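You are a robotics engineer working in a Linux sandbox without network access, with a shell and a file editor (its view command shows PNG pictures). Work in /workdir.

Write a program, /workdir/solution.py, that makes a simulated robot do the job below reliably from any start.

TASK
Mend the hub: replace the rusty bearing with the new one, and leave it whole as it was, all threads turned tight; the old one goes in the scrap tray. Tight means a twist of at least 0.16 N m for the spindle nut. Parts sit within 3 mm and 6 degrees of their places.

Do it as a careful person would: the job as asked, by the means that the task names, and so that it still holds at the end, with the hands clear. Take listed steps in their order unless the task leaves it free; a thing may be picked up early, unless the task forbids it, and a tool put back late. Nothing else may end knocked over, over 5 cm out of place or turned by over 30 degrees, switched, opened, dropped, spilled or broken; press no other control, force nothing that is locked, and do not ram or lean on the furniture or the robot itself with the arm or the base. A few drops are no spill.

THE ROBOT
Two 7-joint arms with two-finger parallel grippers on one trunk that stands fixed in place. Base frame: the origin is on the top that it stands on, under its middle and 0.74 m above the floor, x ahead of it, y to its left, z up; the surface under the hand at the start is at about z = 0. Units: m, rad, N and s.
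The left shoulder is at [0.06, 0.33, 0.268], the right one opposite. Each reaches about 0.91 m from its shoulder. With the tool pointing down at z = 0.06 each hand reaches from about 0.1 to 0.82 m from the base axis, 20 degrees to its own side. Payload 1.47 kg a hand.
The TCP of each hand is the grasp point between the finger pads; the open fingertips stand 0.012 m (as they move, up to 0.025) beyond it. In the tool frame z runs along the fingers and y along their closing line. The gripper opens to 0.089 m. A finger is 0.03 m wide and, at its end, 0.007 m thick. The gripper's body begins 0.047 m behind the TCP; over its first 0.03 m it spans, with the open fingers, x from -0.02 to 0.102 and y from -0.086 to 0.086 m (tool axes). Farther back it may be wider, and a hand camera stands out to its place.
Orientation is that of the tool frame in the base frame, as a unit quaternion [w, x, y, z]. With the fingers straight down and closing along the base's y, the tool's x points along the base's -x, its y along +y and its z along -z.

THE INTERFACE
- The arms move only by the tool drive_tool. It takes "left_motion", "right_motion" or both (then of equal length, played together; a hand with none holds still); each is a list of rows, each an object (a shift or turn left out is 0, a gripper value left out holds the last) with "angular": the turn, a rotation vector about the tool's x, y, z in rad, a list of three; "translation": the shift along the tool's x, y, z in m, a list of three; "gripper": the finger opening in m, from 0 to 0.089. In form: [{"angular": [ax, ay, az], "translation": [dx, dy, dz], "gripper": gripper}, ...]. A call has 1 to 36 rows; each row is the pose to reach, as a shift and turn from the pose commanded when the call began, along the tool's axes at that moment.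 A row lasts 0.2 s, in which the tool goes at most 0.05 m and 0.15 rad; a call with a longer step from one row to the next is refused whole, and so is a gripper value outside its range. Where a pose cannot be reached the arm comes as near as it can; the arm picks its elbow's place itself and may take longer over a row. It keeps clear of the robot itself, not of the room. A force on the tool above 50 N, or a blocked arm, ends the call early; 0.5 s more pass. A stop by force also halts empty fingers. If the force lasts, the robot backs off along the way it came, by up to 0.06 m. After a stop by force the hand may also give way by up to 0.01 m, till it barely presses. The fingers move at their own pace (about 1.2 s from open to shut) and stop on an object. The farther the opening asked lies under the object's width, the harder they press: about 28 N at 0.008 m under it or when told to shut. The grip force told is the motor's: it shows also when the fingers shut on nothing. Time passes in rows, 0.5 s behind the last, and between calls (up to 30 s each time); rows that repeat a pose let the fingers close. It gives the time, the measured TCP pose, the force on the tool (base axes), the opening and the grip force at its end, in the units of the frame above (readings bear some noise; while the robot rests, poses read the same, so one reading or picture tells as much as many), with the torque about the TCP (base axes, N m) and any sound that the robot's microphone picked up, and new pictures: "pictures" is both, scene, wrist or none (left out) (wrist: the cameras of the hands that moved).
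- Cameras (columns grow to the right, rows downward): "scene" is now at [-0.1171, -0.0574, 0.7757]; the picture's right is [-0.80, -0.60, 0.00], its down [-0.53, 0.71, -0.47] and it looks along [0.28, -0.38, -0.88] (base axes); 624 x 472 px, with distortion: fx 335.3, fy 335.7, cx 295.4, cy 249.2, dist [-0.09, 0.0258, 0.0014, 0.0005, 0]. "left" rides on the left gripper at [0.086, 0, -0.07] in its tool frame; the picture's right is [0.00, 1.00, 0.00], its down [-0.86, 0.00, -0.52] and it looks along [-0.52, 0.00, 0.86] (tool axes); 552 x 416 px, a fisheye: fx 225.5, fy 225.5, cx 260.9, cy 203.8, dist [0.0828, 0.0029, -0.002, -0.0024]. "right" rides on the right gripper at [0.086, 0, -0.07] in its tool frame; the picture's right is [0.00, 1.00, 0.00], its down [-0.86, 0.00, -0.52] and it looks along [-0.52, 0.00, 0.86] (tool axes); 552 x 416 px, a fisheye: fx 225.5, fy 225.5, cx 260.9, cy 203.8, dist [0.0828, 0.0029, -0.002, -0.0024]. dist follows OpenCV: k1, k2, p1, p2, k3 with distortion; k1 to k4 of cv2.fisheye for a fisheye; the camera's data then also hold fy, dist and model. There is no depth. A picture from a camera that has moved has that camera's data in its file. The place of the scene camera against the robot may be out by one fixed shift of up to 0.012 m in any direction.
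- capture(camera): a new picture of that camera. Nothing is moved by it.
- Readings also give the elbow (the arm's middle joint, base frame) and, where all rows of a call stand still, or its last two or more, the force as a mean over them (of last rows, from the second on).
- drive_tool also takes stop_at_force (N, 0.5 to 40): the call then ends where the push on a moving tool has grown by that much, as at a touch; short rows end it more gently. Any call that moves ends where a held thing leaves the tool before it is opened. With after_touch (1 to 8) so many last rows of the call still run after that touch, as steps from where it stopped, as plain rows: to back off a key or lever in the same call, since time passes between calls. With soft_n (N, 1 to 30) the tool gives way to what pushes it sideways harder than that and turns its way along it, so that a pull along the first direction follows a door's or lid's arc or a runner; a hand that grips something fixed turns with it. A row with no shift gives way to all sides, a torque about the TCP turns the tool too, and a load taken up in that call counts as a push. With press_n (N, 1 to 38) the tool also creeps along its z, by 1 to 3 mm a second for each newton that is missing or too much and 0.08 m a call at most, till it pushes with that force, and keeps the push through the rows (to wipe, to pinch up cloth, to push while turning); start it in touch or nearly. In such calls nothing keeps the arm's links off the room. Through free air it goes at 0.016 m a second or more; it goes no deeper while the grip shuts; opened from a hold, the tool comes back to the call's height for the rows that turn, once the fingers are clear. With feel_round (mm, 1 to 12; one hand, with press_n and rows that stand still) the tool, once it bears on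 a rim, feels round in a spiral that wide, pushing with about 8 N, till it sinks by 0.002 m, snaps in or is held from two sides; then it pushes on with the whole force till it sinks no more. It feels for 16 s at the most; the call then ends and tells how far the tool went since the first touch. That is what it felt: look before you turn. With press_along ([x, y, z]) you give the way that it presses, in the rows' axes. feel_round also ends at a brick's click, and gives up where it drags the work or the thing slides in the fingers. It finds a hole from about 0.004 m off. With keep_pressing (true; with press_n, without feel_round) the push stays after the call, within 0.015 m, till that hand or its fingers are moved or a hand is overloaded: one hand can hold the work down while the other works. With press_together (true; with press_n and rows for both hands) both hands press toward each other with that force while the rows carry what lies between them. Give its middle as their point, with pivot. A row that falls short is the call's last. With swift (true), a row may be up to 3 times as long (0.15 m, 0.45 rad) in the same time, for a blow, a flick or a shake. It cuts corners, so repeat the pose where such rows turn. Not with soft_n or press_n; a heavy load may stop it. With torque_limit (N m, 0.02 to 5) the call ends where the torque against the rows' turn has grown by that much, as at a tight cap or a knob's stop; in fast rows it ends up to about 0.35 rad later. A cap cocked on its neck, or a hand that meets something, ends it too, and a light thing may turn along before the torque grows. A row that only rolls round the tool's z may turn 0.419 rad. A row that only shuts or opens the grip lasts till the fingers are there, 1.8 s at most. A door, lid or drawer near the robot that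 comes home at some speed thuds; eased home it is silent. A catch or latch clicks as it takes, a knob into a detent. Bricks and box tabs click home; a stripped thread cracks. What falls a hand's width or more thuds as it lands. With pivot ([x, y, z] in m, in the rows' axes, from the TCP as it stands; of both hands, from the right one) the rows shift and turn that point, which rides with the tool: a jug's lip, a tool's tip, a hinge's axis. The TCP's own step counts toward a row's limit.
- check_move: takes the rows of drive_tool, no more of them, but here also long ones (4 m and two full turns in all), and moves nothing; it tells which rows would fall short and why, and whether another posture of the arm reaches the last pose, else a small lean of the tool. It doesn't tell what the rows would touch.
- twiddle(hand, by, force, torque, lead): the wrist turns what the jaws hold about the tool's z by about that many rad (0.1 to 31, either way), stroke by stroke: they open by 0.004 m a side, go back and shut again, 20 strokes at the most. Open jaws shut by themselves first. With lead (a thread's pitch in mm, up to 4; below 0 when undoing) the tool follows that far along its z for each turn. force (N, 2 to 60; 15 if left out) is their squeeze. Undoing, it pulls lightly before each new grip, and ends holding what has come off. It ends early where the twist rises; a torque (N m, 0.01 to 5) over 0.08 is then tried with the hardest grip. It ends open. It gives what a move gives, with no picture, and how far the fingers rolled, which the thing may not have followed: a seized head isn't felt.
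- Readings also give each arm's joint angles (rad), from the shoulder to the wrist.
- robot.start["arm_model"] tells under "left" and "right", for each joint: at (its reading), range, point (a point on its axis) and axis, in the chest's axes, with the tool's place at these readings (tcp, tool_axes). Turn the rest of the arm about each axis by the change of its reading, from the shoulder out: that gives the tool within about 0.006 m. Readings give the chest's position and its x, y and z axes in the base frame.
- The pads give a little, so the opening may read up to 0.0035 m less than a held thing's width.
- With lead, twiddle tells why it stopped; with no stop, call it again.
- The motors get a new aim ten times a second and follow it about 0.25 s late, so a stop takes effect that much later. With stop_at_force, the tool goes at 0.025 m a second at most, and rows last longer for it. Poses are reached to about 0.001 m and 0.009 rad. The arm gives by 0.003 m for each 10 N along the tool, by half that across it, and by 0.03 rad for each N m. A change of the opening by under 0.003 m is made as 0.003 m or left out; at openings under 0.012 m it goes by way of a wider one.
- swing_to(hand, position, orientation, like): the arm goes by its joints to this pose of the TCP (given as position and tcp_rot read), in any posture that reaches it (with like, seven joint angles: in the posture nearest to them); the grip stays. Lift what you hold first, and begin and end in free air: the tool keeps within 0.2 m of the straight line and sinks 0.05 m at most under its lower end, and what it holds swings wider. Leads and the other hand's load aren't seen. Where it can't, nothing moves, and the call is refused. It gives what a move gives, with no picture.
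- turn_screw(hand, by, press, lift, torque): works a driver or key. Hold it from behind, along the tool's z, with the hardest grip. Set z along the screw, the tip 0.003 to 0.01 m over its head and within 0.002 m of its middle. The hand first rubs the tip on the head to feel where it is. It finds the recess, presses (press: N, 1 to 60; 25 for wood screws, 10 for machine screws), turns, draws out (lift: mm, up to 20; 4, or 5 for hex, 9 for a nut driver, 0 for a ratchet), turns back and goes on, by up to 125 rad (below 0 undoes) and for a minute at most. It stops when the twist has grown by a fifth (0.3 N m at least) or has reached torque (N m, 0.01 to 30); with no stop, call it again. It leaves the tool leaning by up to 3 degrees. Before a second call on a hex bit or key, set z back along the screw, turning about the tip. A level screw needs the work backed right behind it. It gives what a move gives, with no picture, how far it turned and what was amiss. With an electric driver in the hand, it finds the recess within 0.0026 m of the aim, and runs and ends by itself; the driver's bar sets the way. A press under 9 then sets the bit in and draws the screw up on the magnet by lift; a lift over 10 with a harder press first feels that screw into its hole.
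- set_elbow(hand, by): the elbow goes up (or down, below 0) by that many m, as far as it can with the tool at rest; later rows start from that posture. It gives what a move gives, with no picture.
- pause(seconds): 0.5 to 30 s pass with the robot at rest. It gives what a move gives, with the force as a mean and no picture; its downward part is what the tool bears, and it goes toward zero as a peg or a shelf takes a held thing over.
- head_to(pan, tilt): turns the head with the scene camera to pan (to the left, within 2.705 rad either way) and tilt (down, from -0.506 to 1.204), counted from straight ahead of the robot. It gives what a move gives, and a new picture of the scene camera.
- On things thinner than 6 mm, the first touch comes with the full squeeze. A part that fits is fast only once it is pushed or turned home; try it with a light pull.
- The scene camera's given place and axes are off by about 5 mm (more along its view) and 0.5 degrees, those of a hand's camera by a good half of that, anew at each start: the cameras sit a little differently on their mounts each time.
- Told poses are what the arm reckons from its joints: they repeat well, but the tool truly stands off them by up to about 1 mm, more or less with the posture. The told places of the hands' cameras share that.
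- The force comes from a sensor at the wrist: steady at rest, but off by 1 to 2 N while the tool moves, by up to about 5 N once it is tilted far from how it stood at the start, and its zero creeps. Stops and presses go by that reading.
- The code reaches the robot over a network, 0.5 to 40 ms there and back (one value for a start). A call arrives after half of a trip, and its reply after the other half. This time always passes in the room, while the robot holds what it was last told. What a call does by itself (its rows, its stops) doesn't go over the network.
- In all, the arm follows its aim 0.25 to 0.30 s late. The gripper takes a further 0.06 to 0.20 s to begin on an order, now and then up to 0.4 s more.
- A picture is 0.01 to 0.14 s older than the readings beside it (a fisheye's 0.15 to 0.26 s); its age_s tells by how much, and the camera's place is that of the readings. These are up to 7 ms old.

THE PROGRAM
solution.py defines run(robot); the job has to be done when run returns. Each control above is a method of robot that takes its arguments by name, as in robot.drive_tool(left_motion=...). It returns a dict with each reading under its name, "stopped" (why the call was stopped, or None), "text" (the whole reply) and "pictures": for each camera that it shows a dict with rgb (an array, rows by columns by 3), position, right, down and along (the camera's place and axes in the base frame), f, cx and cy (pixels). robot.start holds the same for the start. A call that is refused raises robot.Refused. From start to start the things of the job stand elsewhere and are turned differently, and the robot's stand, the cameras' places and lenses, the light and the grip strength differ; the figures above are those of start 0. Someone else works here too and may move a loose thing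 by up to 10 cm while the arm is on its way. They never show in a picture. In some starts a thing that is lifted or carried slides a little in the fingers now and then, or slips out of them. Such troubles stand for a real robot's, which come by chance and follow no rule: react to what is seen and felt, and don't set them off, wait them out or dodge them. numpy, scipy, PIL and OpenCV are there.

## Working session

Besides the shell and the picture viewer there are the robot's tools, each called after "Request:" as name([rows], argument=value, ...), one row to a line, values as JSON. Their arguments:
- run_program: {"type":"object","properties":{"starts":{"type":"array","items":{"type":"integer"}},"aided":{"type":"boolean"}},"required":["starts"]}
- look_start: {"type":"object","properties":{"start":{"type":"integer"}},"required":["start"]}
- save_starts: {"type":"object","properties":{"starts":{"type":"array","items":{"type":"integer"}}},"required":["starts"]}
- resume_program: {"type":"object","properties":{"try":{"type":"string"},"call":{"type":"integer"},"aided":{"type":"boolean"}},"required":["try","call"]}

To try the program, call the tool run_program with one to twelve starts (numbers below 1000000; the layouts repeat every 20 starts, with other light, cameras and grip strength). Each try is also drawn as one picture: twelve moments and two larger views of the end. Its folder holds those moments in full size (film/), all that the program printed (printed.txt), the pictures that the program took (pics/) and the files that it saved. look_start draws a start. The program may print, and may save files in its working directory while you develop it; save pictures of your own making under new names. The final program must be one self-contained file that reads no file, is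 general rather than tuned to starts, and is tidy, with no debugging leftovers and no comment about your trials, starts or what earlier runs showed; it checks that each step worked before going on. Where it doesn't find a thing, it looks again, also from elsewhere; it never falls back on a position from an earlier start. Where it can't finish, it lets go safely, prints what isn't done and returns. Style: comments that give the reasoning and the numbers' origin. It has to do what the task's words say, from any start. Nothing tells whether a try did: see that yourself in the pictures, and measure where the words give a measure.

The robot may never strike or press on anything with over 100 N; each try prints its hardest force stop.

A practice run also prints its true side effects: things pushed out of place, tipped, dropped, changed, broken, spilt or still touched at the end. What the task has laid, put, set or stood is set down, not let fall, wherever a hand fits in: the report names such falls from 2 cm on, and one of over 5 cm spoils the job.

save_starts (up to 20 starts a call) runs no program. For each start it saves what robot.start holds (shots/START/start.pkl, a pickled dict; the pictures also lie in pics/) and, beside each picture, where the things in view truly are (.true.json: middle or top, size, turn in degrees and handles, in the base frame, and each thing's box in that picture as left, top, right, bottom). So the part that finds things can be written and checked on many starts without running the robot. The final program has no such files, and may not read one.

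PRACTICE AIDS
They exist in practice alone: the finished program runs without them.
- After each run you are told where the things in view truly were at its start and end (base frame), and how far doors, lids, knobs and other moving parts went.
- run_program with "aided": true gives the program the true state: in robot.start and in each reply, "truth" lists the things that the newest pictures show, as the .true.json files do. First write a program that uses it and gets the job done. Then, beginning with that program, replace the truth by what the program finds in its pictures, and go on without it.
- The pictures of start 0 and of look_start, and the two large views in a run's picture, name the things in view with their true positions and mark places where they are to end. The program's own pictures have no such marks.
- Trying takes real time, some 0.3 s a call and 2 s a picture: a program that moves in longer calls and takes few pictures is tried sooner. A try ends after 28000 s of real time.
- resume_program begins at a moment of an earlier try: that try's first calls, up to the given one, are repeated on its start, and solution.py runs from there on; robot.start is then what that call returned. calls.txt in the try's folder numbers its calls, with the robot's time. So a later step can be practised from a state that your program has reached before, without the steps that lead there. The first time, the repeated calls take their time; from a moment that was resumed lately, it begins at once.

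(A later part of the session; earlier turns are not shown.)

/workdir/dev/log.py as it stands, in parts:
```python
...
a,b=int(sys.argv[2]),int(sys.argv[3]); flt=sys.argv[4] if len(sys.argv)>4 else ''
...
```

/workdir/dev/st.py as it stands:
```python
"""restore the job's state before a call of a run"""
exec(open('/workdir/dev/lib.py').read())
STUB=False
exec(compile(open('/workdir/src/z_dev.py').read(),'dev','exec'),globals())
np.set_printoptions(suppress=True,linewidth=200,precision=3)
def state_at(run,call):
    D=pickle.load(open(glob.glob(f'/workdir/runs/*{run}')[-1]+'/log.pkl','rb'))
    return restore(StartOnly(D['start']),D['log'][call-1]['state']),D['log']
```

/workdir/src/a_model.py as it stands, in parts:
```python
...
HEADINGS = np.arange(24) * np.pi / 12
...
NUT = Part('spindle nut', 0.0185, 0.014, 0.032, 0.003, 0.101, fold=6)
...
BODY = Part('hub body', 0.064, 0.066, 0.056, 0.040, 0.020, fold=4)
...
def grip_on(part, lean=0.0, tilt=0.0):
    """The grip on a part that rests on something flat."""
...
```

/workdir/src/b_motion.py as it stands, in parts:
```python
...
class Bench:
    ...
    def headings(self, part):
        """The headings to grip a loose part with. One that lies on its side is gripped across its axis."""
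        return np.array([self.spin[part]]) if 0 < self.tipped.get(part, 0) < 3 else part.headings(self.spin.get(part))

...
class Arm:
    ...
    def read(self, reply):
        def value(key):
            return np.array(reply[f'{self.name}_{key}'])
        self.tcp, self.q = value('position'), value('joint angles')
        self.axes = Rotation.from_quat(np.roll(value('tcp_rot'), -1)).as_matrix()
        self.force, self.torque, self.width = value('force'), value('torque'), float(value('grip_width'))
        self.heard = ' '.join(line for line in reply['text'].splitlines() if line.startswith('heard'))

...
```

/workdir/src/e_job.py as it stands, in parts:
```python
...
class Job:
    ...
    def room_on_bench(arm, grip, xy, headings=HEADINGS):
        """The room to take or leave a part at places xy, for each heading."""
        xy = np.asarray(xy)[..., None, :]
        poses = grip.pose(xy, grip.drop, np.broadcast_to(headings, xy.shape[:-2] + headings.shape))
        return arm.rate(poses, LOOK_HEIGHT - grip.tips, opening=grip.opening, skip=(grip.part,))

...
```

```bash
cd /workdir; python dev/log.py 035_start116 407 452 2>&1 | cut -c1-150 | grep -v "look\|capture" | head -30; head -30 runs/035_start116/printed.txt | tail -14; python dev/log.py 035_start128 341 400 "" 200 | cut -c1-330 | head -48
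```

```text
408 fetch>pick>travel l [54.2 -151.8 110.9] h45 l20 F [0.4 0.1 0.1] Tz 0.02 w66.4   
409 fetch>pick r [86.3 -691.4 577.8] h-86 l-0 F [-0.6 0.6 0.0] Tz 0.00 w67.2   
411 fetch>pick>use>rest>swing l [185.9 -185.5 271.9] h12 l15 F [0.3 -0.1 0.0] Tz 0.02 w66.4   
412 fetch>pick>use>rest>swing l [322.6 -78.7 438.2] h-17 l2 F [-0.1 -0.1 -0.5] Tz 0.03 w66.4   
413 fetch>pick>use>rest>swing l [358.5 126.2 576.6] h-34 l-0 F [0.0 0.1 -0.3] Tz 0.03 w66.4   
414 fetch>pick>travel>swing r [324.9 -611.4 485.2] h-23 l7 F [-0.4 0.1 -0.2] Tz 0.00 w67.2   
415 fetch>pick>travel>swing r [422.3 -356.1 436.6] h44 l-1 F [0.1 0.5 0.6] Tz 0.02 w67.2   
416 fetch>pick>travel>swing r [295.4 -124.0 420.6] h111 l-13 F [-0.1 0.5 0.2] Tz 0.02 w67.2   
417 fetch>pick>travel>swing r [60.3 -71.9 402.9] h172 l-13 F [-0.2 0.4 0.3] Tz 0.01 w67.2   
418 fetch>pick>travel>swing r [-101.2 -182.0 349.9] h229 l0 F [0.0 0.6 -0.1] Tz 0.00 w67.2   
419 fetch>pick>travel>swing r [-78.1 -140.9 227.9] h182 l8 F [0.1 0.4 0.4] Tz -0.02 w67.2   
420 fetch>pick>travel>swing r [-26.0 -153.3 111.2] h138 l20 F [-0.1 0.6 -0.1] Tz -0.03 w67.2   
421 fetch>pick>travel r [-26.0 -153.3 111.2] h138 l20 F [-0.2 0.5 -0.2] Tz -0.03 w67.2   
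422 fetch>pick r [-25.9 -153.3 111.2] h138 l20 F [-0.2 0.5 -0.3] Tz -0.02 w67.2   
424 fetch>pick r [-25.9 -153.3 111.2] h138 l20 F [-0.1 0.6 -0.1] Tz -0.03 w67.2   
425 fetch>pick>touch r [-25.5 -153.7 70.7] h138 l20 F [0.1 0.2 0.2] Tz -0.03 w67.2   
426 fetch>pick r [-25.5 -154.0 66.3] h138 l20 F [-0.2 0.3 0.3] Tz -0.02 w67.2   
427 fetch>pick>close r [-25.6 -154.1 66.3] h138 l20 F [-0.9 -1.0 1.1] Tz 0.04 w56.0   
428 fetch>pick r [-25.5 -153.8 86.0] h138 l20 F [-0.1 0.6 -6.1] Tz -0.04 w56.0   
429 fetch>park>travel r [-308.5 -5.5 105.8] h195 l20 F [0.2 0.2 -6.0] Tz 0.00 w56.0   
430 fetch>park r [-308.4 -5.8 105.9] h195 l20 F [0.2 0.2 -6.3] Tz 0.00 w56.0   
432 fetch>park>set_down r [-308.1 -5.6 80.8] h195 l20 F [0.0 0.2 -5.9] Tz -0.01 w56.0   
433 fetch>park>set_down>touch r [-308.4 -5.5 65.9] h195 l20 F [-0.4 0.4 -5.7] Tz -0.02 w56.0 STOP  
434 fetch>park>set_down>release r [-308.4 -5.5 66.2] h195 l20 F [-0.4 0.5 0.0] Tz -0.02 w65.6   
435 fetch>park>set_down r [-307.3 -6.4 104.0] h196 l20 F [-0.3 0.4 0.2] Tz -0.03 w65.6   
436 fetch>pick>use>rest>swing r [-241.0 -35.8 231.9] h204 l19 F [0.0 0.4 -0.4] Tz -0.01 w65.6   
437 fetch>pick>use>rest>swing r [-167.2 -99.7 314.8] h214 l11 F [-0.1 0.2 0.6] Tz -0.02 w65.6   
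438 fetch>pick>use>rest>swing r [-102.2 -181.7 349.9] h229 l0 F [0.1 0.8 0.2] Tz -0.01 w65.6   
439 fetch>pick>use>rest>swing r [58.8 -73.9 404.7] h172 l-14 F [-0.2 0.5 0.2] Tz 0.02 w65.6   
440 fetch>pick>use>rest>swing r [294.3 -126.6 422.8] h111 l-14 F [0.0 0.5 0.3] Tz 0.03 w65.6   
  189 rise outer bearing 6.5 (6.0, 2)
  192 rise outer bearing 7.0 (6.0, 2)
  208 grip outer bearing by [0.0, 0.0, 0.0] 0 left ([-0.7, -0.5, 2.4], 2)
Trying again: the left hand has no room at [ 0.345 -0.326].
  291 grip rusty bearing by [0.0, 0.0, 0.0] 0 left ([-0.9, -0.5, 1.8], 2)
Trying again: the left arm finds no clear way.
Trying again: the left arm finds no clear way.
Trying again: the left arm finds no clear way.
Trying again: the left arm finds no clear way.
Trying again: the left arm finds no clear way.
Trying again: the left arm finds no clear way.
Trying again: the left arm finds no clear way.
Giving up: the left arm finds no clear way. Not done: fit the hub body; fit the outer bearing; fit the washer; fit the spindle nut; fit the nut retainer; fit the grease cap.
calls 452 clock 810.1 cpu 135 step refit hub body
341 recover>back_off l [196.0 -165.2 157.0] h-30 l0 F [0.0 0.2 -0.2] Tz -0.02 w67.6   
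342 recover>back_off l [195.9 -165.3 169.8] h-30 l0 F [0.2 0.3 -0.5] Tz -0.02 w67.6   
343 recover>find>places>rest>swing l [356.5 -95.7 313.6] h-25 l-1 F [0.2 0.1 0.0] Tz -0.02 w67.6   
344 recover>find>places>rest>swing l [433.0 51.4 459.8] h-21 l-1 F [0.2 0.0 0.0] Tz -0.02 w67.6   
345 recover>find>places>rest>swing l [405.4 221.5 577.0] h-17 l-0 F [0.2 0.3 0.0] Tz -0.02 w67.6   
346 recover>find>places>sweep head_to
347 recover>find>places>sweep head_to
348 recover>find>places>sweep head_to
349 recover>find>places>sweep head_to
350 recover>find>places>sweep head_to
351 recover>find>travel>swing l [429.5 197.4 507.2] h-66 l-1 F [0.1 0.2 -0.1] Tz -0.02 w67.6   
352 recover>find>travel>swing l [428.3 173.9 419.7] h245 l-0 F [0.1 0.5 -0.2] Tz -0.01 w67.6   
353 recover>find>travel>swing l [449.0 217.0 293.7] h250 l-0 F [-0.1 0.1 -0.2] Tz -0.02 w67.6   
354 recover>find>travel>swing l [419.7 270.5 169.8] h255 l-0 F [0.0 0.1 -0.2] Tz -0.02 w67.6   
355 recover>find>travel l [419.7 270.5 169.7] h255 l-0 F [0.0 0.0 -0.1] Tz -0.02 w88.7   
356 recover>find r [191.4 -667.7 576.4] h-69 l-0 F [0.0 0.0 -0.2] Tz 0.01 w66.7   
357 recover>find capture
358 recover>find>travel l [92.0 -185.5 170.0] h30 l-0 F [0.2 0.4 -0.3] Tz -0.01 w88.7   
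359 recover>find r [191.4 -667.7 576.4] h-69 l-0 F [0.0 -0.1 -0.4] Tz 0.00 w66.7   
360 recover>find capture
361 recover>back_off l [92.0 -185.4 170.2] h30 l-0 F [0.0 0.4 0.0] Tz -0.01 w88.7   
362 recover>find>places>rest>swing l [299.5 -132.0 311.0] h16 l-2 F [0.0 0.3 0.5] Tz -0.01 w88.7   
363 recover>find>places>rest>swing l [418.1 30.0 457.3] h-0 l-1 F [0.7 0.4 0.0] Tz -0.02 w88.7   
364 recover>find>places>rest>swing l [405.4 221.1 576.1] h-17 l-0 F [0.3 0.0 -0.2] Tz -0.02 w88.7   
365 recover>find>places>sweep head_to
366 recover>find>places>sweep head_to
367 recover>find>places>sweep head_to
368 recover>find>places>sweep head_to
369 recover>find>places>sweep head_to
370 recover>find>travel l [420.4 264.5 169.4] h225 l0 F [0.2 0.3 0.0] Tz -0.01 w88.7   
371 recover>find r [191.5 -667.7 576.4] h-69 l-0 F [0.1 -0.1 -0.4] Tz 0.00 w66.7   
372 recover>find capture
373 recover>find>travel l [92.2 -187.2 302.6] h30 l0 F [0.1 0.1 -0.3] Tz -0.01 w88.7  left hand out of reach, approached as far as the arm can: row 30 (row 30: the arm would meet the other arm; short by 0.013 m and 0.0 rad) 
374 recover>back_off l [92.5 -187.3 302.6] h30 l0 F [0.0 0.3 0.1] Tz -0.01 w88.7   
375 recover>find>places>rest>swing l [279.3 -110.5 403.6] h14 l-0 F [-0.1 0.2 -0.1] Tz -0.01 w88.7   
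376 recover>find>places>rest>swing l [393.3 44.8 497.9] h-2 l-0 F [0.1 0.1 0.1] Tz -0.01 w88.7   
377 recover>find>places>rest>swing l [405.6 220.4 575.3] h-17 l-0 F [0.0 0.2 0.3] Tz -0.01 w88.7   
378 recover>find>places>sweep head_to
379 recover>find>places>sweep head_to
380 recover>find>places>sweep head_to
381 recover>find>places>sweep head_to
382 recover>find>places>sweep head_to
383 recover>find>travel>swing l [430.1 198.8 505.5] h-66 l-1 F [0.2 0.1 0.2] Tz -0.01 w88.7   
384 recover>find>travel>swing l [428.7 174.2 420.3] h245 l-0 F [0.0 0.2 0.3] Tz 0.00 w88.7   
385 recover>find>travel>swing l [449.5 214.7 293.7] h243 l-0 F [-0.1 0.0 0.2] Tz -0.01 w88.7   
386 recover>find>travel>swing l [420.2 265.3 169.9] h240 l0 F [0.2 -0.1 0.0] Tz -0.01 w88.7   
387 recover>find>travel l [420.3 265.0 170.1] h240 l0 F [0.1 0.3 0.0] Tz -0.01 w88.7   
388 recover>find r [191.5 -667.7 576.4] h-69 l-0 F [-0.2 -0.1 -0.3] Tz 0.00 w66.7   
```

```bash
cd /workdir; ls runs/035_start128/pics | sed -n '1,200p' | tr '\n' ' ' | cut -c1-1500; cat dev/lib.py | head -60
```

```text
000_left.json 000_left.png 000_right.json 000_right.png 000_scene.json 000_scene.png 001_scene.json 001_scene.png 002_scene.json 002_scene.png 003_scene.json 003_scene.png 004_scene.json 004_scene.png 005_scene.json 005_scene.png 019_left.json 019_left.png 023_left.json 023_left.png 027_left.json 027_left.png 030_left.json 030_left.png 046_left.json 046_left.png 050_left.json 050_left.png 059_left.json 059_left.png 072_left.json 072_left.png 077_left.json 077_left.png 086_left.json 086_left.png 158_left.json 158_left.png 163_left.json 163_left.png 171_left.json 171_left.png 179_left.json 179_left.png 184_left.json 184_left.png 192_left.json 192_left.png 211_left.json 211_left.png 214_left.json 214_left.png 221_left.json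 221_left.png 230_left.json 230_left.png 234_left.json 234_left.png 241_left.json 241_left.png 250_left.json 250_left.png 253_left.json 253_left.png 261_left.json 261_left.png 274_left.json 274_left.png 282_left.json 282_left.png 298_right.json 298_right.png 301_right.json 301_right.png 304_right.json 304_right.png 307_right.json 307_right.png 310_right.json 310_right.png 320_right.json 320_right.png 327_right.json 327_right.png 335_left.json 335_left.png 345_left.json 345_left.png 365_left.json 365_left.png 368_left.json 368_left.png 376_left.json 376_left.png 385_left.json 385_left.png 391_scene.json 391_scene.png 392_scene.json 392_scene.png 393_scene.json 393_scene.png 394_scene.json 394_scene.png 395_scene.json 395_scene.png 402_left.json 402_left.png 405_
import glob,pickle,json,sys
import numpy as np
src=''.join(open(f).read() for f in sorted(glob.glob('/workdir/src/[a-y]_*.py')))
exec(compile(src,'sol','exec'),globals())
def true_things(i):
    th={}
    for f in glob.glob(f'/workdir/shots/{i}/pics/*.true.json'):
        for t in json.load(open(f))['things']:
            if 'centre' in t: th[t['name']]=t
            elif t['name'] not in th: th[t['name']]=dict(t,centre=t['top'])
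    return th
class StartOnly:
    def __init__(s,start): s.start=start
def sweep(i):
    return pickle.load(open(glob.glob(f'/workdir/runs/02[01]_start{i}/sweep.pkl')[0],'rb'))
def arms_of(start,bench=None):
    r=StartOnly(start); b=bench or Bench(); L,R=Arm(r,'left',b),Arm(r,'right',b); L.other,R.other=R,L; return L,R
def tile(ims,cols):
    ims=list(ims)
    while len(ims)%cols: ims.append(ims[0]*0)
    return np.vstack([np.hstack(ims[i:i+cols]) for i in range(0,len(ims),cols)])
def true_bench(i):
    T=true_things(i); b=Bench()
    b.normals,b.edges=pickle.load(open('/workdir/dev/tables.pkl','rb'))[i]
    l=T['trailer hub leaflet']; a=np.radians(l['yaw']+90); b.leaflet=np.r_[np.array(l['centre'][:2])-0.0965*unit(a),a]
    b.fence=b.edges+np.where(b.normals@unit(a)>0.5,0,0.2)
    b.hub=np.array(T['grease cap']['centre'][:2]); b.tray=np.r_[T['scrap tray']['centre'][:2],np.radians(T['scrap tray']['yaw'])]
    b.loose={NEW:np.array(T['new bearing']['centre'][:2])}
    return b
def set_q(A,q):
    A.q=np.array(q); A.tcp,A.axes,_=A.chain.tool_at(A.q); A.aim=A.tcp,A.axes
def bar(r): return ''.join('#' if v>0.01 else '+' if v>0 else '.' for v in r)
```

```bash
cd /workdir; head -c 2200 runs/035_start121/printed.txt | head -24; python dev/log.py 035_start121; python dev/log.py 035_start121 800 850 | cut -c1-130 | grep -v "check_grip"
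```

```text
hub right [-1.3, 0.8]
Trying again: the right arm fell short of its aim.
  327 spot new bearing 0.53  ([-2.1, 1.5], 0)
  336 grip new bearing by [-0.7, 0.0, -2.6] 14 left ([1.2, -0.2, 2.0], 0)
  358 spot spacer 0.71  ([-1.9, 1.2], 0)
  366 grip spacer by [0.0, 0.0, 0.0] 0 left ([2.3, 0.2, 0.3], 0)
  458 spot washer 0.76  ([-2.1, 0.7], 0)
Trying again: the right arm cannot swing: it found no way there; nothing moved.
  641 grip nut retainer by [-0.0, -0.0, -3.7] 0 left ([0.2, 0.4, 3.5], 1)
  648 grip nut retainer by [0.0, 0.0, 0.0] 0 left ([0.5, 0.2, 3.4], 0)
  654 grip nut retainer by [0.0, 0.0, 0.0] 0 left ([0.3, 0.1, 3.1], 0)
  661 grip nut retainer by [0.0, 0.0, 0.0] 0 left ([0.4, 0.1, 3.0], 0)
  667 grip nut retainer by [0.0, 0.0, 0.0] 0 left ([0.2, -0.2, 2.9], 0)
  673 grip nut retainer by [0.0, 0.0, 0.0] 0 left ([0.5, 0.4, 2.9], 0)
  685 grip nut retainer by [0.0, 0.0, 0.0] 0 left ([0.4, 0.7, 3.1], 1)
  693 grip nut retainer by [0.0, 0.0, 0.0] 0 left ([0.2, 0.2, 2.5], 0)
  699 grip nut retainer by [0.0, 0.0, 0.0] 0 left ([0.0, 0.7, 2.7], 0)
  705 grip nut retainer by [0.0, 0.0, 0.0] 0 left ([0.2, -0.5, 3.0], 0)
  711 grip nut retainer by [0.0, 0.0, 0.0] 0 left ([0.3, 0.0, 2.9], 0)
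  717 grip nut retainer by [0.0, 0.0, 0.0] 0 left ([-0.3, 0.4, 2.9], 0)
Trying again: the nut retainer does not go onto the spindle.
  742 grip nut retainer by [-0.0, -0.0, -4.4] 0 left ([-1.1, 0.4, 3.5], 0)
  748 grip nut retainer by [0.0, 0.0, 0.0] 0 left ([-1.3, 0.6, 3.2], 0)
  754 grip nut retainer by [0.0, 0.0, 0.0] 0 left ([-0.6, -0.2, 3.2], 1)
1:prepare, 20:strip grease cap, 43:strip nut retainer, 67:strip spindle nut, 190:strip washer, 211:strip outer bearing, 240:strip hub body, 277:strip spacer, 295:scrap, 325:refit new bearing, 356:refit spacer, 384:refit hub body, 416:refit outer bearing, 456:refit washer, 485:refit spindle nut, 618:refit nut retainer, 1076:refit grease cap
800 put_on>slide_on>touch r [117.7 194.8 138.0] h45 l0 F [-0.4 -0.1 0.8] Tz 0.07 w42.4 STOP  
801 put_on>ease r [118.1 194.9 138.3] h45 l-0 F [-0.2 0.2 1.0] Tz 0.07 w42.4   
802 put_on>draw_off>touch r [118.6 194.2 141.5] h45 l0 F [-0.6 0.1 0.5] Tz 0.06 w42.4   
805 put_on r [120.7 193.2 141.2] h45 l-0 F [-0.4 0.1 0.2] Tz 0.07 w42.4   
806 put_on>slide_on>touch r [120.6 193.5 138.2] h45 l0 F [-0.6 -0.2 0.8] Tz 0.06 w42.4 STOP  
807 put_on>ease r [120.3 192.4 138.3] h45 l0 F [-0.8 0.0 1.1] Tz 0.07 w42.4   
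808 put_on>draw_off>touch r [119.8 192.3 140.4] h45 l0 F [-0.4 -0.1 0.1] Tz 0.08 w42.4   
811 put_on r [122.6 193.3 140.8] h45 l0 F [-0.4 -0.1 0.2] Tz 0.07 w42.4   
812 put_on>slide_on>touch r [122.2 193.5 138.3] h45 l0 F [-0.6 0.3 0.8] Tz 0.07 w42.4 STOP  
813 put_on>ease r [122.3 193.5 138.2] h45 l-0 F [-0.8 0.1 0.4] Tz 0.07 w42.4   
814 put_on>draw_off>touch r [122.2 194.2 141.1] h45 l-0 F [-0.6 0.3 0.2] Tz 0.06 w42.4   
815 recover>back_off r [122.4 193.8 169.7] h45 l-0 F [-0.6 0.1 0.0] Tz 0.06 w42.4   
816 fetch>park>travel r [12.5 168.3 63.5] h165 l-0 F [-0.5 0.0 0.4] Tz 0.07 w42.4   
817 fetch>park r [12.6 168.2 63.7] h165 l-0 F [-0.6 0.1 0.5] Tz 0.07 w42.4   
818 fetch>park capture
819 fetch>park>set_down r [12.6 167.7 38.6] h165 l-0 F [-0.4 0.1 0.3] Tz 0.07 w42.4   
820 fetch>park>set_down>touch r [12.5 168.7 24.6] h165 l-0 F [-0.3 0.2 0.8] Tz 0.07 w42.4 STOP  
821 fetch>park>set_down>release r [12.5 168.6 24.5] h165 l-0 F [-0.4 0.1 0.6] Tz 0.07 w57.1   
822 fetch>park>set_down r [13.4 167.5 52.4] h165 l0 F [-0.4 -0.2 0.1] Tz 0.07 w57.1   
823 fetch>pick>travel r [12.2 168.4 109.5] h180 l0 F [-0.5 -0.2 0.4] Tz 0.06 w57.1   
824 fetch>pick r [12.3 168.4 109.4] h180 l0 F [-0.3 -0.3 0.3] Tz 0.06 w57.1   
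825 fetch>pick capture
826 fetch>pick r [13.5 168.4 109.4] h180 l0 F [-0.6 -0.2 0.2] Tz 0.06 w57.1   
827 fetch>pick>touch r [13.9 168.3 29.9] h180 l0 F [-0.4 0.1 0.3] Tz 0.07 w57.1   
828 fetch>pick>touch r [14.0 168.3 21.6] h180 l0 F [-0.2 -0.1 1.5] Tz 0.08 w57.1 STOP  
829 fetch>pick r [13.1 168.2 24.7] h180 l0 F [-0.6 -0.4 0.2] Tz 0.07 w57.1   
830 fetch>pick>close r [13.1 168.3 24.7] h180 l0 F [-0.5 -0.3 0.6] Tz 0.07 w42.8   
831 fetch>pick r [13.6 167.9 44.4] h180 l0 F [-0.4 -0.1 0.3] Tz 0.06 w42.8   
832 put_on>over_spindle>travel r [114.0 179.9 157.2] h16 l0 F [-0.6 -0.1 -0.1] Tz 0.07 w42.8   
833 put_on>over_spindle>travel r [120.6 196.0 157.8] h0 l0 F [-0.6 -0.1 0.3] Tz 0.08 w42.8   
836 put_on r [120.6 196.0 142.1] h0 l0 F [-0.4 0.0 0.3] Tz 0.07 w42.8   
837 put_on>slide_on>touch r [120.6 196.2 138.9] h0 l0 F [-0.9 -0.2 1.0] Tz 0.07 w42.8 STOP  
838 put_on>ease r [120.6 196.2 138.9] h0 l0 F [-0.8 0.0 0.9] Tz 0.07 w42.8   
839 put_on>draw_off>touch r [121.7 196.0 141.7] h0 l0 F [-0.4 -0.2 0.5] Tz 0.07 w42.8   
842 put_on r [121.6 196.0 141.5] h0 l0 F [-0.4 -0.4 0.1] Tz 0.07 w42.8   
843 put_on>slide_on>touch r [121.9 195.1 129.5] h0 l0 F [-0.2 -0.3 0.7] Tz 0.07 w42.8 STOP  
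844 put_on>ease r [122.0 195.1 129.6] h-0 l-0 F [-0.2 -0.1 0.6] Tz 0.06 w42.8   
845 put_on>draw_off>touch r [121.4 195.3 136.5] h-0 l-0 F [2.0 -2.6 -1.2] Tz 0.05 w42.8   
846 put_on>draw_off>touch r [120.2 196.5 141.7] h-0 l-0 F [-0.2 -0.3 0.0] Tz 0.07 w42.8   
849 put_on r [122.4 196.3 142.4] h-0 l-0 F [-0.4 -0.4 -0.1] Tz 0.07 w42.8   
850 put_on>slide_on>touch r [122.4 196.2 138.4] h-0 l-0 F [-0.4 -1.2 0.6] Tz 0.08 w42.8 STOP  
```

```bash
cd /workdir; python dev/log.py 035_start121 636 690 | cut -c1-130 | grep -v "check_grip\|ease\|draw_off"; echo; python dev/log.py 035_start121 1024 1145 | cut -c1-230 | grep -v "check_grip\|ease\|draw_off" | head -70; python - <<'EOF'
exec(open('/workdir/dev/st.py').read())
j,L=state_at('035_start121',640); print(j.bench.hub, j.home, j.bench.spin[NUT])
for c in (641,648,1025):
    e=L[c-1]; print([ (t['name'],t['centre'],t['yaw'],t['tilt']) for t in (e['reply']['truth']['things'] if isinstance(e['reply']['truth'],dict) else e['reply']['truth']) if 'nut' in t['name'] or 'body' in t['name']])
EOF
```

```text
636 fetch>pick r [11.4 167.9 24.4] h165 l-0 F [-0.2 0.0 0.5] Tz 0.07 w57.1   
637 fetch>pick>close r [11.4 167.8 24.4] h165 l-0 F [-0.4 -0.1 0.5] Tz 0.07 w41.5   
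638 fetch>pick r [11.3 167.7 45.0] h165 l-0 F [-0.2 0.1 0.3] Tz 0.07 w41.5   
639 put_on>over_spindle>travel r [120.6 194.9 157.5] h45 l0 F [-0.6 -0.1 0.5] Tz 0.07 w41.5   
642 put_on r [120.3 194.6 140.9] h45 l0 F [-0.1 -0.3 0.6] Tz 0.08 w41.5   
643 put_on>slide_on>touch r [121.3 194.9 129.6] h45 l0 F [0.1 0.0 1.0] Tz 0.08 w41.5 STOP  
649 put_on r [120.3 195.7 141.2] h45 l0 F [-0.2 0.0 0.3] Tz 0.08 w41.5   
650 put_on>slide_on>touch r [120.4 195.5 138.1] h45 l0 F [-0.2 -0.5 0.6] Tz 0.07 w41.5 STOP  
655 put_on r [121.5 195.5 141.5] h45 l-0 F [-0.6 0.1 0.3] Tz 0.08 w41.5   
656 put_on>slide_on>touch r [121.6 195.1 129.7] h45 l-0 F [-0.3 -0.5 1.1] Tz 0.08 w41.5 STOP  
662 put_on r [120.6 197.7 141.7] h45 l0 F [-0.5 0.0 0.2] Tz 0.07 w41.5   
663 put_on>slide_on>touch r [120.9 197.6 138.8] h45 l0 F [-0.5 -0.1 1.1] Tz 0.07 w41.5 STOP  
668 put_on r [119.2 196.3 141.4] h45 l-0 F [-0.4 -0.1 0.2] Tz 0.06 w41.5   
669 put_on>slide_on>touch r [119.4 195.8 138.5] h45 l-0 F [-0.5 0.3 0.8] Tz 0.07 w41.5 STOP  
674 put_on r [120.3 194.5 141.4] h45 l-0 F [-0.4 0.1 0.2] Tz 0.07 w41.5   
675 put_on>slide_on>touch r [121.2 194.5 130.3] h45 l-0 F [2.0 0.6 -0.2] Tz 0.08 w41.5 STOP  
676 put_on>slide_on>touch r [121.0 194.9 129.5] h45 l-0 F [2.5 0.4 0.8] Tz 0.07 w41.5 STOP  
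677 put_on>slide_on>touch r [121.0 194.9 129.5] h45 l-0 F [2.1 0.3 0.8] Tz 0.07 w41.5 STOP  
678 put_on>slide_on>touch r [121.0 195.0 129.5] h45 l-0 F [2.2 0.1 1.0] Tz 0.08 w41.5 STOP  
679 put_on>slide_on>touch r [121.0 194.9 129.5] h45 l-0 F [1.9 -0.1 0.9] Tz 0.08 w41.5 STOP  
680 put_on>slide_on>touch r [121.1 195.1 129.6] h45 l0 F [2.6 0.1 1.2] Tz 0.08 w41.5 STOP  
686 put_on r [121.4 196.0 141.4] h45 l0 F [-0.3 0.3 0.5] Tz 0.07 w41.5   
687 put_on>slide_on>touch r [121.8 195.3 129.5] h45 l0 F [-0.4 -0.8 1.3] Tz 0.08 w41.5 STOP  

1026 put_on r [121.8 196.5 145.7] h-0 l-0 F [-0.2 -0.4 0.3] Tz 0.08 w41.5   
1027 put_on>slide_on>touch r [121.9 196.9 139.0] h-0 l-0 F [-0.2 -0.3 1.1] Tz 0.07 w41.5 STOP  
1032 put_on r [120.6 196.3 145.3] h0 l-0 F [0.0 -0.2 -0.2] Tz 0.07 w41.5   
1033 put_on>slide_on>touch r [120.4 196.0 138.9] h0 l-0 F [-0.2 -0.4 0.5] Tz 0.07 w41.5 STOP  
1039 put_on r [121.7 195.9 145.4] h0 l0 F [0.0 -0.2 0.4] Tz 0.07 w41.5   
1040 put_on>slide_on>touch r [121.6 195.6 138.8] h0 l0 F [0.0 -0.3 0.9] Tz 0.07 w41.5 STOP  
1046 put_on r [120.5 197.3 145.4] h0 l-0 F [0.0 -0.2 0.0] Tz 0.07 w41.5   
1047 put_on>slide_on>touch r [120.6 197.1 139.4] h0 l-0 F [-0.3 -0.3 0.9] Tz 0.07 w41.5 STOP  
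1052 put_on r [119.6 196.3 144.7] h0 l-0 F [-0.1 -0.2 -0.1] Tz 0.07 w41.5   
1053 put_on>slide_on>touch r [119.8 195.8 138.1] h0 l-0 F [-0.1 -0.6 0.2] Tz 0.07 w41.5 STOP  
1059 put_on r [119.7 195.1 145.6] h-0 l-0 F [-0.2 -0.1 0.2] Tz 0.07 w41.5   
1060 put_on>slide_on>touch r [119.9 195.2 129.9] h-0 l-0 F [-0.4 0.1 1.1] Tz 0.08 w41.5 STOP  
1062 put_on r [120.7 194.7 169.6] h-0 l-0 F [0.1 -0.5 0.5] Tz 0.07 w56.9   
1063 press_home r [121.2 195.4 169.4] h15 l-0 F [-0.1 -0.4 0.3] Tz 0.08 w56.9   
1064 press_home r [121.2 195.4 169.3] h15 l-0 F [-0.1 -0.5 0.2] Tz 0.08 w18.0   
1065 press_home r [121.3 195.2 154.7] h15 l-0 F [-0.1 -0.6 0.3] Tz 0.07 w18.0   
1066 press_home>touch r [120.8 195.5 143.5] h15 l-0 F [0.1 -0.4 0.7] Tz 0.07 w18.0 STOP  
1067 press_home>strain r [120.7 195.8 143.4] h15 l-0 F [-0.3 -1.5 3.7] Tz 0.07 w18.0   
1068 press_home>strain r [120.6 195.6 143.3] h15 l-0 F [0.2 -0.3 7.6] Tz 0.07 w18.0   
1069 press_home>strain r [120.8 195.6 143.3] h15 l0 F [0.1 0.3 10.2] Tz 0.07 w18.0   
1070 press_home>strain r [120.7 196.0 143.2] h15 l0 F [-0.4 -2.2 14.9] Tz 0.07 w18.0   
1071 press_home>strain r [120.7 195.7 143.2] h15 l-0 F [-0.2 -0.6 17.5] Tz 0.07 w18.0   
1072 press_home>strain r [120.6 195.9 143.0] h15 l-0 F [-0.5 -2.3 22.1] Tz 0.06 w18.4   
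1073 press_home>strain r [120.8 195.7 141.8] h15 l0 F [-0.5 -2.6 23.8] Tz 0.06 w18.4  heard: snap 
1075 press_home r [121.4 195.3 169.2] h15 l-0 F [-0.2 -0.2 0.1] Tz 0.07 w17.5   
1076 fetch>pick>travel>swing r [147.6 105.1 140.6] h8 l-2 F [-0.1 -0.2 0.3] Tz 0.07 w18.0   
1077 fetch>pick>travel>swing r [157.0 8.4 106.4] h0 l-0 F [-0.1 0.0 0.3] Tz 0.07 w18.0   
1078 fetch>pick>travel r [156.7 8.5 107.4] h0 l-0 F [0.1 -0.3 0.3] Tz 0.07 w70.1   
1079 fetch>pick r [156.7 8.5 107.3] h0 l-0 F [0.0 -0.4 0.4] Tz 0.07 w70.1   
1080 fetch>pick capture
1081 fetch>pick r [155.9 8.4 107.3] h0 l-0 F [-0.1 -0.1 0.6] Tz 0.07 w70.1   
1082 fetch>pick>touch r [155.9 8.3 34.9] h0 l-0 F [-0.3 -0.4 0.5] Tz 0.07 w70.1   
1083 fetch>pick r [155.7 8.0 30.3] h0 l-0 F [-0.3 -0.2 0.3] Tz 0.08 w70.1   
1084 fetch>pick>close r [155.7 7.9 30.4] h0 l-0 F [-0.4 -0.6 1.0] Tz 0.07 w55.9   
1085 fetch>pick r [155.9 8.3 49.4] h0 l-0 F [-0.1 -0.5 -0.5] Tz 0.07 w55.9   
1086 put_on>over_spindle>travel r [119.8 196.0 166.9] h60 l-0 F [-0.2 -0.4 -0.2] Tz 0.06 w55.9   
1089 put_on r [120.1 195.4 155.5] h60 l-0 F [-0.3 0.0 -0.5] Tz 0.07 w55.9   
1090 put_on>slide_on>touch r [120.0 195.6 115.9] h60 l-0 F [-0.4 -0.1 0.7] Tz 0.08 w55.9 STOP  
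1095 put_on r [120.8 195.3 155.4] h60 l-0 F [-0.3 -0.3 -0.5] Tz 0.07 w55.9   
1096 put_on>slide_on>touch r [121.1 194.6 114.9] h60 l-0 F [-0.2 -0.9 0.3] Tz 0.08 w55.9 STOP  
1101 put_on r [121.9 195.6 155.1] h60 l-0 F [-0.3 -0.4 -0.6] Tz 0.07 w55.9   
1102 put_on>slide_on>touch r [121.9 196.1 115.7] h60 l-0 F [0.0 0.0 0.7] Tz 0.08 w55.9 STOP  
1107 put_on r [120.5 196.5 154.9] h60 l0 F [-0.2 -0.4 -0.4] Tz 0.07 w55.9   
1108 put_on>slide_on>touch r [120.5 196.9 144.3] h60 l0 F [-0.2 -0.3 -0.4] Tz 0.08 w55.9 STOP  
1113 put_on r [118.4 195.2 155.8] h60 l-0 F [-0.1 -0.2 -0.4] Tz 0.08 w55.9   
1114 put_on>slide_on>touch r [118.7 195.3 128.9] h60 l-0 F [0.0 -0.2 -0.3] Tz 0.08 w55.9 STOP  
1119 put_on r [120.6 193.8 155.8] h60 l-0 F [-0.1 -0.1 -0.5] Tz 0.07 w55.9   
1120 put_on>slide_on>touch r [120.8 193.7 105.2] h60 l-0 F [-0.2 -0.5 0.5] Tz 0.08 w55.9 STOP  
1122 put_on r [120.5 193.8 154.7] h60 l-0 F [-0.1 -0.1 0.0] Tz 0.07 w70.1   
1123 press_home r [120.3 195.6 176.3] h24 l-0 F [-0.1 -0.3 -0.1] Tz 0.07 w70.1  right hand out of reach, approached as far as the arm can: row 6 (row 6: the arm would meet the other arm; short by 0.00 
1124 recover>back_off r [120.4 195.5 176.0] h24 l-0 F [-0.1 -0.3 0.2] Tz 0.06 w70.1   
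1125 take_off>over_spindle>travel>swing r [234.4 117.1 220.5] h-23 l-0 F [0.0 -0.3 -0.1] Tz 0.07 w70.1   
1126 take_off>over_spindle>travel>swing r [120.2 194.9 154.2] h-15 l0 F [-0.6 -0.4 0.1] Tz 0.08 w70.1   
1127 take_off>over_spindle>travel r [120.8 195.9 154.9] h-15 l0 F [-0.2 -0.1 0.0] Tz 0.08 w70.1   
1128 take_off>check_top>wrapped>rise_of r [120.8 195.9 154.9] h-15 l0 F [0.1 -0.3 0.0] Tz 0.08 w70.1   
1129 take_off>check_top>wrapped>rise_of capture
1130 take_off>over_spindle>travel r [120.9 195.9 154.9] h-15 l0 F [-0.2 -0.4 0.2] Tz 0.08 w70.1   
1131 take_off r [120.9 195.9 154.9] h-15 l0 F [-0.2 -0.4 0.0] Tz 0.08 w70.1   
1132 take_off>touch r [120.7 195.4 104.1] h-15 l0 F [-0.1 -0.2 0.5] Tz 0.08 w70.1   
1133 take_off>close r [120.7 195.6 104.3] h-15 l-0 F [-0.2 0.2 0.6] Tz 0.08 w55.6   
1138 put_on>over_spindle>travel r [120.8 195.9 166.7] h-15 l0 F [-0.2 -0.4 -0.5] Tz 0.08 w55.6   
1141 put_on r [120.6 195.7 155.3] h-15 l0 F [-0.1 -0.2 -0.3] Tz 0.08 w55.6   
1142 put_on>slide_on>touch r [120.7 195.8 104.3] h-15 l-0 F [-0.2 0.1 0.4] Tz 0.09 w55.6 STOP  
1144 put_on r [120.5 195.3 155.0] h-15 l0 F [-0.3 -0.4 0.2] Tz 0.08 w69.6   
1145 press_home r [121.1 195.6 182.1] h15 l-0 F [-0.4 0.0 0.3] Tz 0.07 w69.6   
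[0.121 0.196] 0.2617993877991494 0.4915275594801932
[('alloy hub body', [0.122, 0.195, 0.053], 91.0, 0), ('spindle nut', [0.122, 0.195, 0.107], 59.0, 0), ('blue nut retainer', [0.122, 0.195, 0.139], 0.0, 1)]
[('alloy hub body', [0.122, 0.195, 0.053], 91.0, 0), ('spindle nut', [0.122, 0.195, 0.107], 59.0, 0), ('blue nut retainer', [0.121, 0.196, 0.123], 0.0, 0)]
[('alloy hub body', [0.122, 0.195, 0.053], 91.0, 0), ('spindle nut', [0.122, 0.195, 0.107], 59.0, 0), ('blue nut retainer', [0.124, 0.197, 0.139], -74.0, 0)]
```

```bash
cd /workdir; python - <<'EOF'
exec(open('/workdir/dev/st.py').read())
for c in (199,341):
    j,L=state_at('035_start128',c); b=j.bench; print('call',c,'shy',[a.shyness for a in j.arms],[a.rests[0][[0,2]] for a in j.arms], b.spin.get(BODY), b.daring)
    xy=np.array([0.008,-0.162]); 
    for a in j.arms:
        for lean in (0,0.35,-0.25):
            g=grip_on(BODY,lean); r=j.room_on_bench(a,g,xy); print(a.name,lean,(r*1000).round().astype(int).clip(-99))
    a=j.arms[0]; r=j.room_on_bench(a,grip_on(BODY),xy); k=r.argmax(); print(np.degrees(HEADINGS[k]),[ (t[k].min()*1000).round(1) for t in a.terms])
    if c==341:
        r=j.room_on_bench(a,grip_on(BODY),b.loose[BODY],b.headings(BODY)); print(r,[(t.min(-1)*1000).round(1) for t in a.terms])
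print(b.normals,b.edges,b.leaflet)
EOF
python dev/log.py 035_start128 195 202 | cut -c1-150
```

```text
call 199 shy [0.024, 0.024] [array([ 0.9, -0.6]), array([ 0.955, -2.162])] 0.790944698477038 0.0
left 0 [  3   3   3   3   3  -8 -11   3   3   3   3   3   3   3   3   3   0  -4  -5  -2   0   3   3   3]
left 0.35 [ 10  16  20   1 -14 -19 -16 -13 -18 -23 -23 -30 -32 -26 -21 -23 -34 -43 -44 -36 -25 -17  -6   5]
left -0.25 [-17 -14 -10 -18 -25 -30 -30 -26 -20 -11  -2   3   7  11  13   4  -4  -9 -11 -13 -13 -12 -13 -16]
right 0 [-99 -99 -99 -99 -99 -99 -99 -99 -99 -99 -99 -99 -99 -99 -99 -99 -99 -99 -99 -99 -99 -99 -99 -99]
right 0.35 [-99 -99  -9  -6  -4  -2  -7  -6   0  -1  -3  -5  -8 -99 -99 -99 -99 -99 -99 -99 -99 -99 -99 -99]
right -0.25 [-12 -99 -99 -99 -99 -99 -99 -99 -99 -99 -99 -99 -99 -99 -99 -10  -8  -6  -6 -99  -9  -6  -7  -9]
29.999999999999996 [np.float64(68.1), np.float64(11.4), np.float64(3.0), np.float64(39.3)]
call 341 shy [0.024, 0.024] [array([ 0.894, -0.585]), array([ 0.869, -2.073])] 1.0471975511965976 0.3
left 0 [  0   0   0   0   0  -8 -11   0   0   0   0   0   0   0   0   0  -2  -7  -7  -4   0   0   0   0]
left 0.35 [  7  12  17   1 -14 -19 -16 -13 -18 -23 -23 -30 -32 -26 -21 -24 -36 -45 -48 -40 -29 -17  -7   1]
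left -0.25 [-17 -14 -12 -20 -28 -33 -34 -30 -24 -15  -6  -1   4   8  11   3  -5  -9 -11 -13 -13 -12 -13 -16]
right 0 [-99 -99 -99 -99 -99 -99 -99 -99 -99 -99 -99 -99 -99 -99 -99 -99 -99 -99 -99 -99 -99 -99 -99 -99]
right 0.35 [-99 -99  -9  -6  -4  -2  -7  -6   0  -1  -3  -5  -8 -99 -99 -99 -99 -99 -99 -99 -99 -99 -99 -99]
right -0.25 [-12 -99 -99 -99 -99 -99 -99 -99 -99 -99 -99 -99 -99 -99 -99 -10  -8  -6  -6 -99  -9  -6  -7  -9]
150.0 [np.float64(54.0), np.float64(11.5), np.float64(-0.5), np.float64(49.2)]
[-0.    -0.    -0.002 -0.   ] [array([51.5, 54. , 51.5, 54. ]), array([11.3, 11.4, 11.4, 11.3]), array([-0.2, -0.2, -2.2, -0.2]), array([ 7.8, 49.2, 49.1, 49.1])]
[[ 0.707  0.707]
 [-0.707  0.707]
 [-0.707 -0.707]
 [ 0.707 -0.707]] [0.555 0.364 0.293 0.891] [ 0.295 -0.037  0.908]
195 take_off>wrapped>check_grip capture
196 park>travel l [8.2 -160.9 102.5] h60 l0 F [0.3 -0.2 -6.4] Tz -0.02 w56.1   
197 park r [191.2 -667.2 576.1] h-69 l-0 F [-0.1 0.1 -0.1] Tz -0.01 w88.7   
198 park capture
199 park>set_down l [8.0 -161.4 77.1] h60 l0 F [0.0 0.0 -6.2] Tz -0.01 w56.1   
200 park>set_down>touch l [7.8 -161.4 62.7] h60 l0 F [-0.2 0.0 -5.5] Tz -0.02 w56.1 STOP  
201 park>set_down>release l [7.8 -161.4 62.7] h60 l0 F [-0.1 0.3 -0.3] Tz -0.02 w69.8   
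202 park>set_down l [9.2 -161.1 99.9] h60 l0 F [0.4 0.5 -0.4] Tz -0.02 w69.8   
```

```bash
cd /workdir; python dev/log.py 035_start114 560 622 | cut -c1-130 | grep -v "check_grip\|capture" | head -44; for r in 115 116 118; do grep -c . runs/035_start$r/printed.txt; python dev/log.py 035_start$r 150 280 "draw_off" | grep -B2 "left the tool" | cut -c1-100; done
```

```text
560 press_home l [194.9 -163.3 169.3] h-75 l-0 F [-0.5 0.4 -0.1] Tz -0.02 w17.6   
561 fetch>pick>travel>swing l [119.2 -151.8 134.0] h-68 l0 F [-0.1 0.1 -0.4] Tz 0.00 w17.6   
562 fetch>pick>travel>swing l [56.0 -127.8 106.1] h-60 l-0 F [-0.5 0.5 0.0] Tz 0.00 w17.6   
563 fetch>pick>travel l [55.7 -128.1 106.5] h-60 l-0 F [-0.4 0.2 0.1] Tz -0.01 w70.4   
564 fetch>pick r [191.2 -665.9 577.4] h-69 l-0 F [-0.6 0.0 0.0] Tz 0.02 w66.9   
566 fetch>pick l [54.6 -126.8 106.8] h-60 l-0 F [-0.2 0.2 0.0] Tz -0.01 w70.4   
567 fetch>pick>touch l [54.3 -126.7 35.4] h-60 l-0 F [-0.6 0.2 -0.1] Tz -0.01 w70.4   
568 fetch>pick l [53.9 -126.9 29.9] h-60 l-0 F [-0.4 0.3 0.0] Tz 0.00 w70.4   
569 fetch>pick>close l [54.0 -126.9 30.0] h-60 l-0 F [-0.2 0.5 0.3] Tz -0.01 w55.2   
570 fetch>pick l [54.3 -126.6 50.2] h-60 l-0 F [-0.6 0.4 -0.6] Tz -0.01 w55.2   
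571 put_on>over_spindle>travel l [54.3 -126.4 154.9] h-60 l-0 F [-1.0 0.3 -0.6] Tz -0.01 w43.6 stopped in row 5 (left hand): the h
572 recover>back_off l [54.4 -126.4 154.9] h-60 l-0 F [-0.8 0.3 -0.2] Tz -0.01 w67.5   
573 recover>back_off l [54.4 -126.5 154.9] h-60 l-0 F [-0.8 0.5 -0.4] Tz -0.01 w67.5   
574 recover>find>travel l [53.9 -126.1 169.7] h45 l-0 F [-0.7 0.3 -0.3] Tz -0.01 w88.4   
575 recover>find r [191.2 -665.9 577.4] h-69 l-0 F [-0.4 0.1 -0.1] Tz 0.01 w66.9   
577 fetch>pick>travel>swing l [98.4 -130.5 182.1] h-7 l0 F [-0.6 0.5 -0.1] Tz 0.00 w88.4   
578 fetch>pick>travel>swing l [143.5 -131.6 194.6] h-58 l0 F [-0.5 0.3 -0.2] Tz -0.01 w88.4   
579 fetch>pick>travel>swing l [189.4 -126.6 206.9] h251 l0 F [-0.5 0.1 -0.3] Tz -0.01 w88.4   
580 fetch>pick>travel>swing l [234.2 -117.5 219.9] h200 l0 F [-0.8 0.4 0.0] Tz -0.01 w88.4   
581 fetch>pick>travel>swing l [28.0 -135.3 109.7] h190 l-14 F [-0.4 0.1 -0.3] Tz -0.01 w88.4   
582 fetch>pick>travel l [28.9 -135.5 109.6] h190 l-14 F [-0.5 0.1 -0.1] Tz -0.01 w70.4   
583 fetch>pick r [191.3 -665.9 577.4] h-69 l-0 F [-0.5 0.3 -0.1] Tz 0.01 w66.9   
585 fetch>pick l [28.9 -135.4 109.6] h191 l-14 F [-0.4 0.3 0.0] Tz -0.01 w70.4   
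586 fetch>pick>touch l [29.3 -135.4 48.3] h191 l-14 F [-0.3 0.3 -0.3] Tz 0.00 w70.4   
587 fetch>pick l [29.3 -135.2 43.7] h191 l-14 F [-0.1 0.3 -0.3] Tz 0.00 w70.4   
588 fetch>pick>close l [29.4 -135.2 43.8] h191 l-14 F [0.0 0.1 0.0] Tz 0.01 w56.1   
589 fetch>pick l [29.4 -135.0 62.9] h191 l-14 F [-0.2 0.2 -1.0] Tz -0.01 w56.1   
590 fetch>pick l [29.7 -134.9 128.2] h191 l-14 F [-0.4 0.2 -0.9] Tz -0.02 w56.1   
591 recover>back_off l [29.6 -134.9 128.3] h191 l-14 F [-0.3 0.2 -0.8] Tz -0.01 w56.1   
592 recover>back_off l [29.6 -134.9 128.3] h191 l-14 F [-0.3 0.3 -0.8] Tz -0.01 w56.1   
593 recover>back_off l [29.6 -134.9 128.2] h191 l-14 F [-0.5 0.2 -0.7] Tz -0.02 w56.1   
594 recover>back_off l [29.6 -134.9 128.2] h191 l-14 F [-0.4 0.2 -0.9] Tz -0.01 w56.1   
595 recover>back_off l [29.6 -134.9 128.2] h191 l-14 F [-0.3 0.2 -0.7] Tz -0.02 w56.1   
596 recover>back_off l [29.6 -134.9 128.3] h191 l-14 F [-0.3 0.2 -0.7] Tz -0.01 w56.1   
597 back_off l [29.6 -134.9 128.3] h191 l-14 F [-0.3 0.2 -0.8] Tz -0.02 w56.1   
598 <lambda>>park>travel>swing l [112.1 -54.3 203.2] h193 l-6 F [-0.5 -0.3 -0.6] Tz -0.02 w56.1   
599 <lambda>>park>travel>swing l [168.7 50.2 250.3] h199 l-0 F [-0.4 0.2 -0.7] Tz 0.00 w56.1   
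600 <lambda>>park>travel>swing l [51.1 64.4 303.2] h177 l0 F [-0.2 0.1 -0.8] Tz -0.01 w56.1   
601 <lambda>>park>travel>swing l [-31.3 130.2 349.8] h154 l0 F [-0.5 0.1 -0.7] Tz -0.02 w56.1   
602 <lambda>>park>travel>swing l [-164.7 124.7 400.3] h177 l-0 F [-0.3 0.3 -1.0] Tz -0.01 w56.1   
603 <lambda>>park>travel>swing l [-317.0 196.4 419.6] h199 l0 F [-0.4 0.1 -0.7] Tz -0.01 w56.1   
604 <lambda>>park>travel>swing l [-308.5 63.0 293.5] h254 l1 F [-0.3 0.6 -0.6] Tz -0.03 w56.1   
605 <lambda>>park>travel>swing l [-249.0 -42.9 171.5] h-48 l-30 F [-0.6 0.3 0.0] Tz 0.01 w56.1   
606 <lambda>>park>travel>swing l [-160.3 -121.3 71.6] h-15 l-69 F [-0.3 0.1 -0.7] Tz 0.04 w56.1   
14
172 take_off>draw_off>strain l [266.0 -235.5 112.4] h-75 l0 F [2.9 1.1 -16.6] Tz -0.05 w42.4   
173 take_off>draw_off>strain l [266.2 -236.3 116.3] h-75 l0 F [1.2 2.4 -19.7] Tz -0.09 w42.4   
174 take_off>draw_off>strain l [268.2 -242.6 134.4] h-75 l-2 F [0.6 0.1 0.7] Tz 0.01 w30.4 stopped i
--
192 take_off>draw_off>strain l [266.4 -236.6 116.5] h-75 l-0 F [1.2 3.2 -20.0] Tz -0.02 w42.0   
193 take_off>draw_off>strain l [266.4 -236.9 119.9] h-75 l-0 F [1.3 1.8 -19.8] Tz 0.00 w42.0   
194 take_off>draw_off>strain l [267.3 -239.6 134.6] h-75 l-1 F [-0.1 0.0 0.4] Tz 0.01 w30.4 stopped 
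18
177 take_off>draw_off>strain l [197.0 -236.0 115.7] h-15 l-0 F [-0.4 2.1 -19.2] Tz 0.03 w42.4   
178 take_off>draw_off>strain l [197.1 -236.1 118.1] h-15 l-0 F [0.0 2.6 -19.4] Tz 0.02 w42.4   
179 take_off>draw_off>strain l [197.7 -239.5 131.7] h-15 l-0 F [0.1 0.3 -0.2] Tz 0.01 w30.4 stopped 
17
210 take_off>draw_off>strain l [267.1 -237.3 115.4] h-75 l-1 F [-0.6 2.1 -19.2] Tz -0.12 w42.5   
211 take_off>draw_off>strain l [267.0 -237.2 117.8] h-75 l-0 F [-0.2 2.3 -19.6] Tz -0.09 w42.0   
212 take_off>draw_off>strain l [269.2 -242.1 135.5] h-75 l-1 F [-0.7 -0.2 0.1] Tz 0.02 w30.5 stopped
--
230 take_off>draw_off>strain l [267.0 -236.9 117.2] h-75 l-0 F [0.1 1.6 -20.3] Tz -0.01 w42.0   
231 take_off>draw_off>strain l [266.9 -237.0 119.3] h-75 l-0 F [0.3 2.0 -20.8] Tz -0.01 w42.0   
232 take_off>draw_off>strain l [268.9 -241.9 136.5] h-75 l-1 F [-1.0 -0.3 0.5] Tz 0.01 w30.5 stopped
--
250 take_off>draw_off>strain l [267.0 -236.8 116.6] h-75 l-0 F [-2.2 3.6 -20.2] Tz 0.01 w42.0   
251 take_off>draw_off>strain l [266.9 -237.4 120.0] h-75 l-1 F [-0.6 1.6 -20.1] Tz -0.01 w42.0   
252 take_off>draw_off>strain l [268.0 -241.7 137.4] h-75 l-2 F [-0.4 -0.1 0.2] Tz 0.01 w30.5 stopped
```

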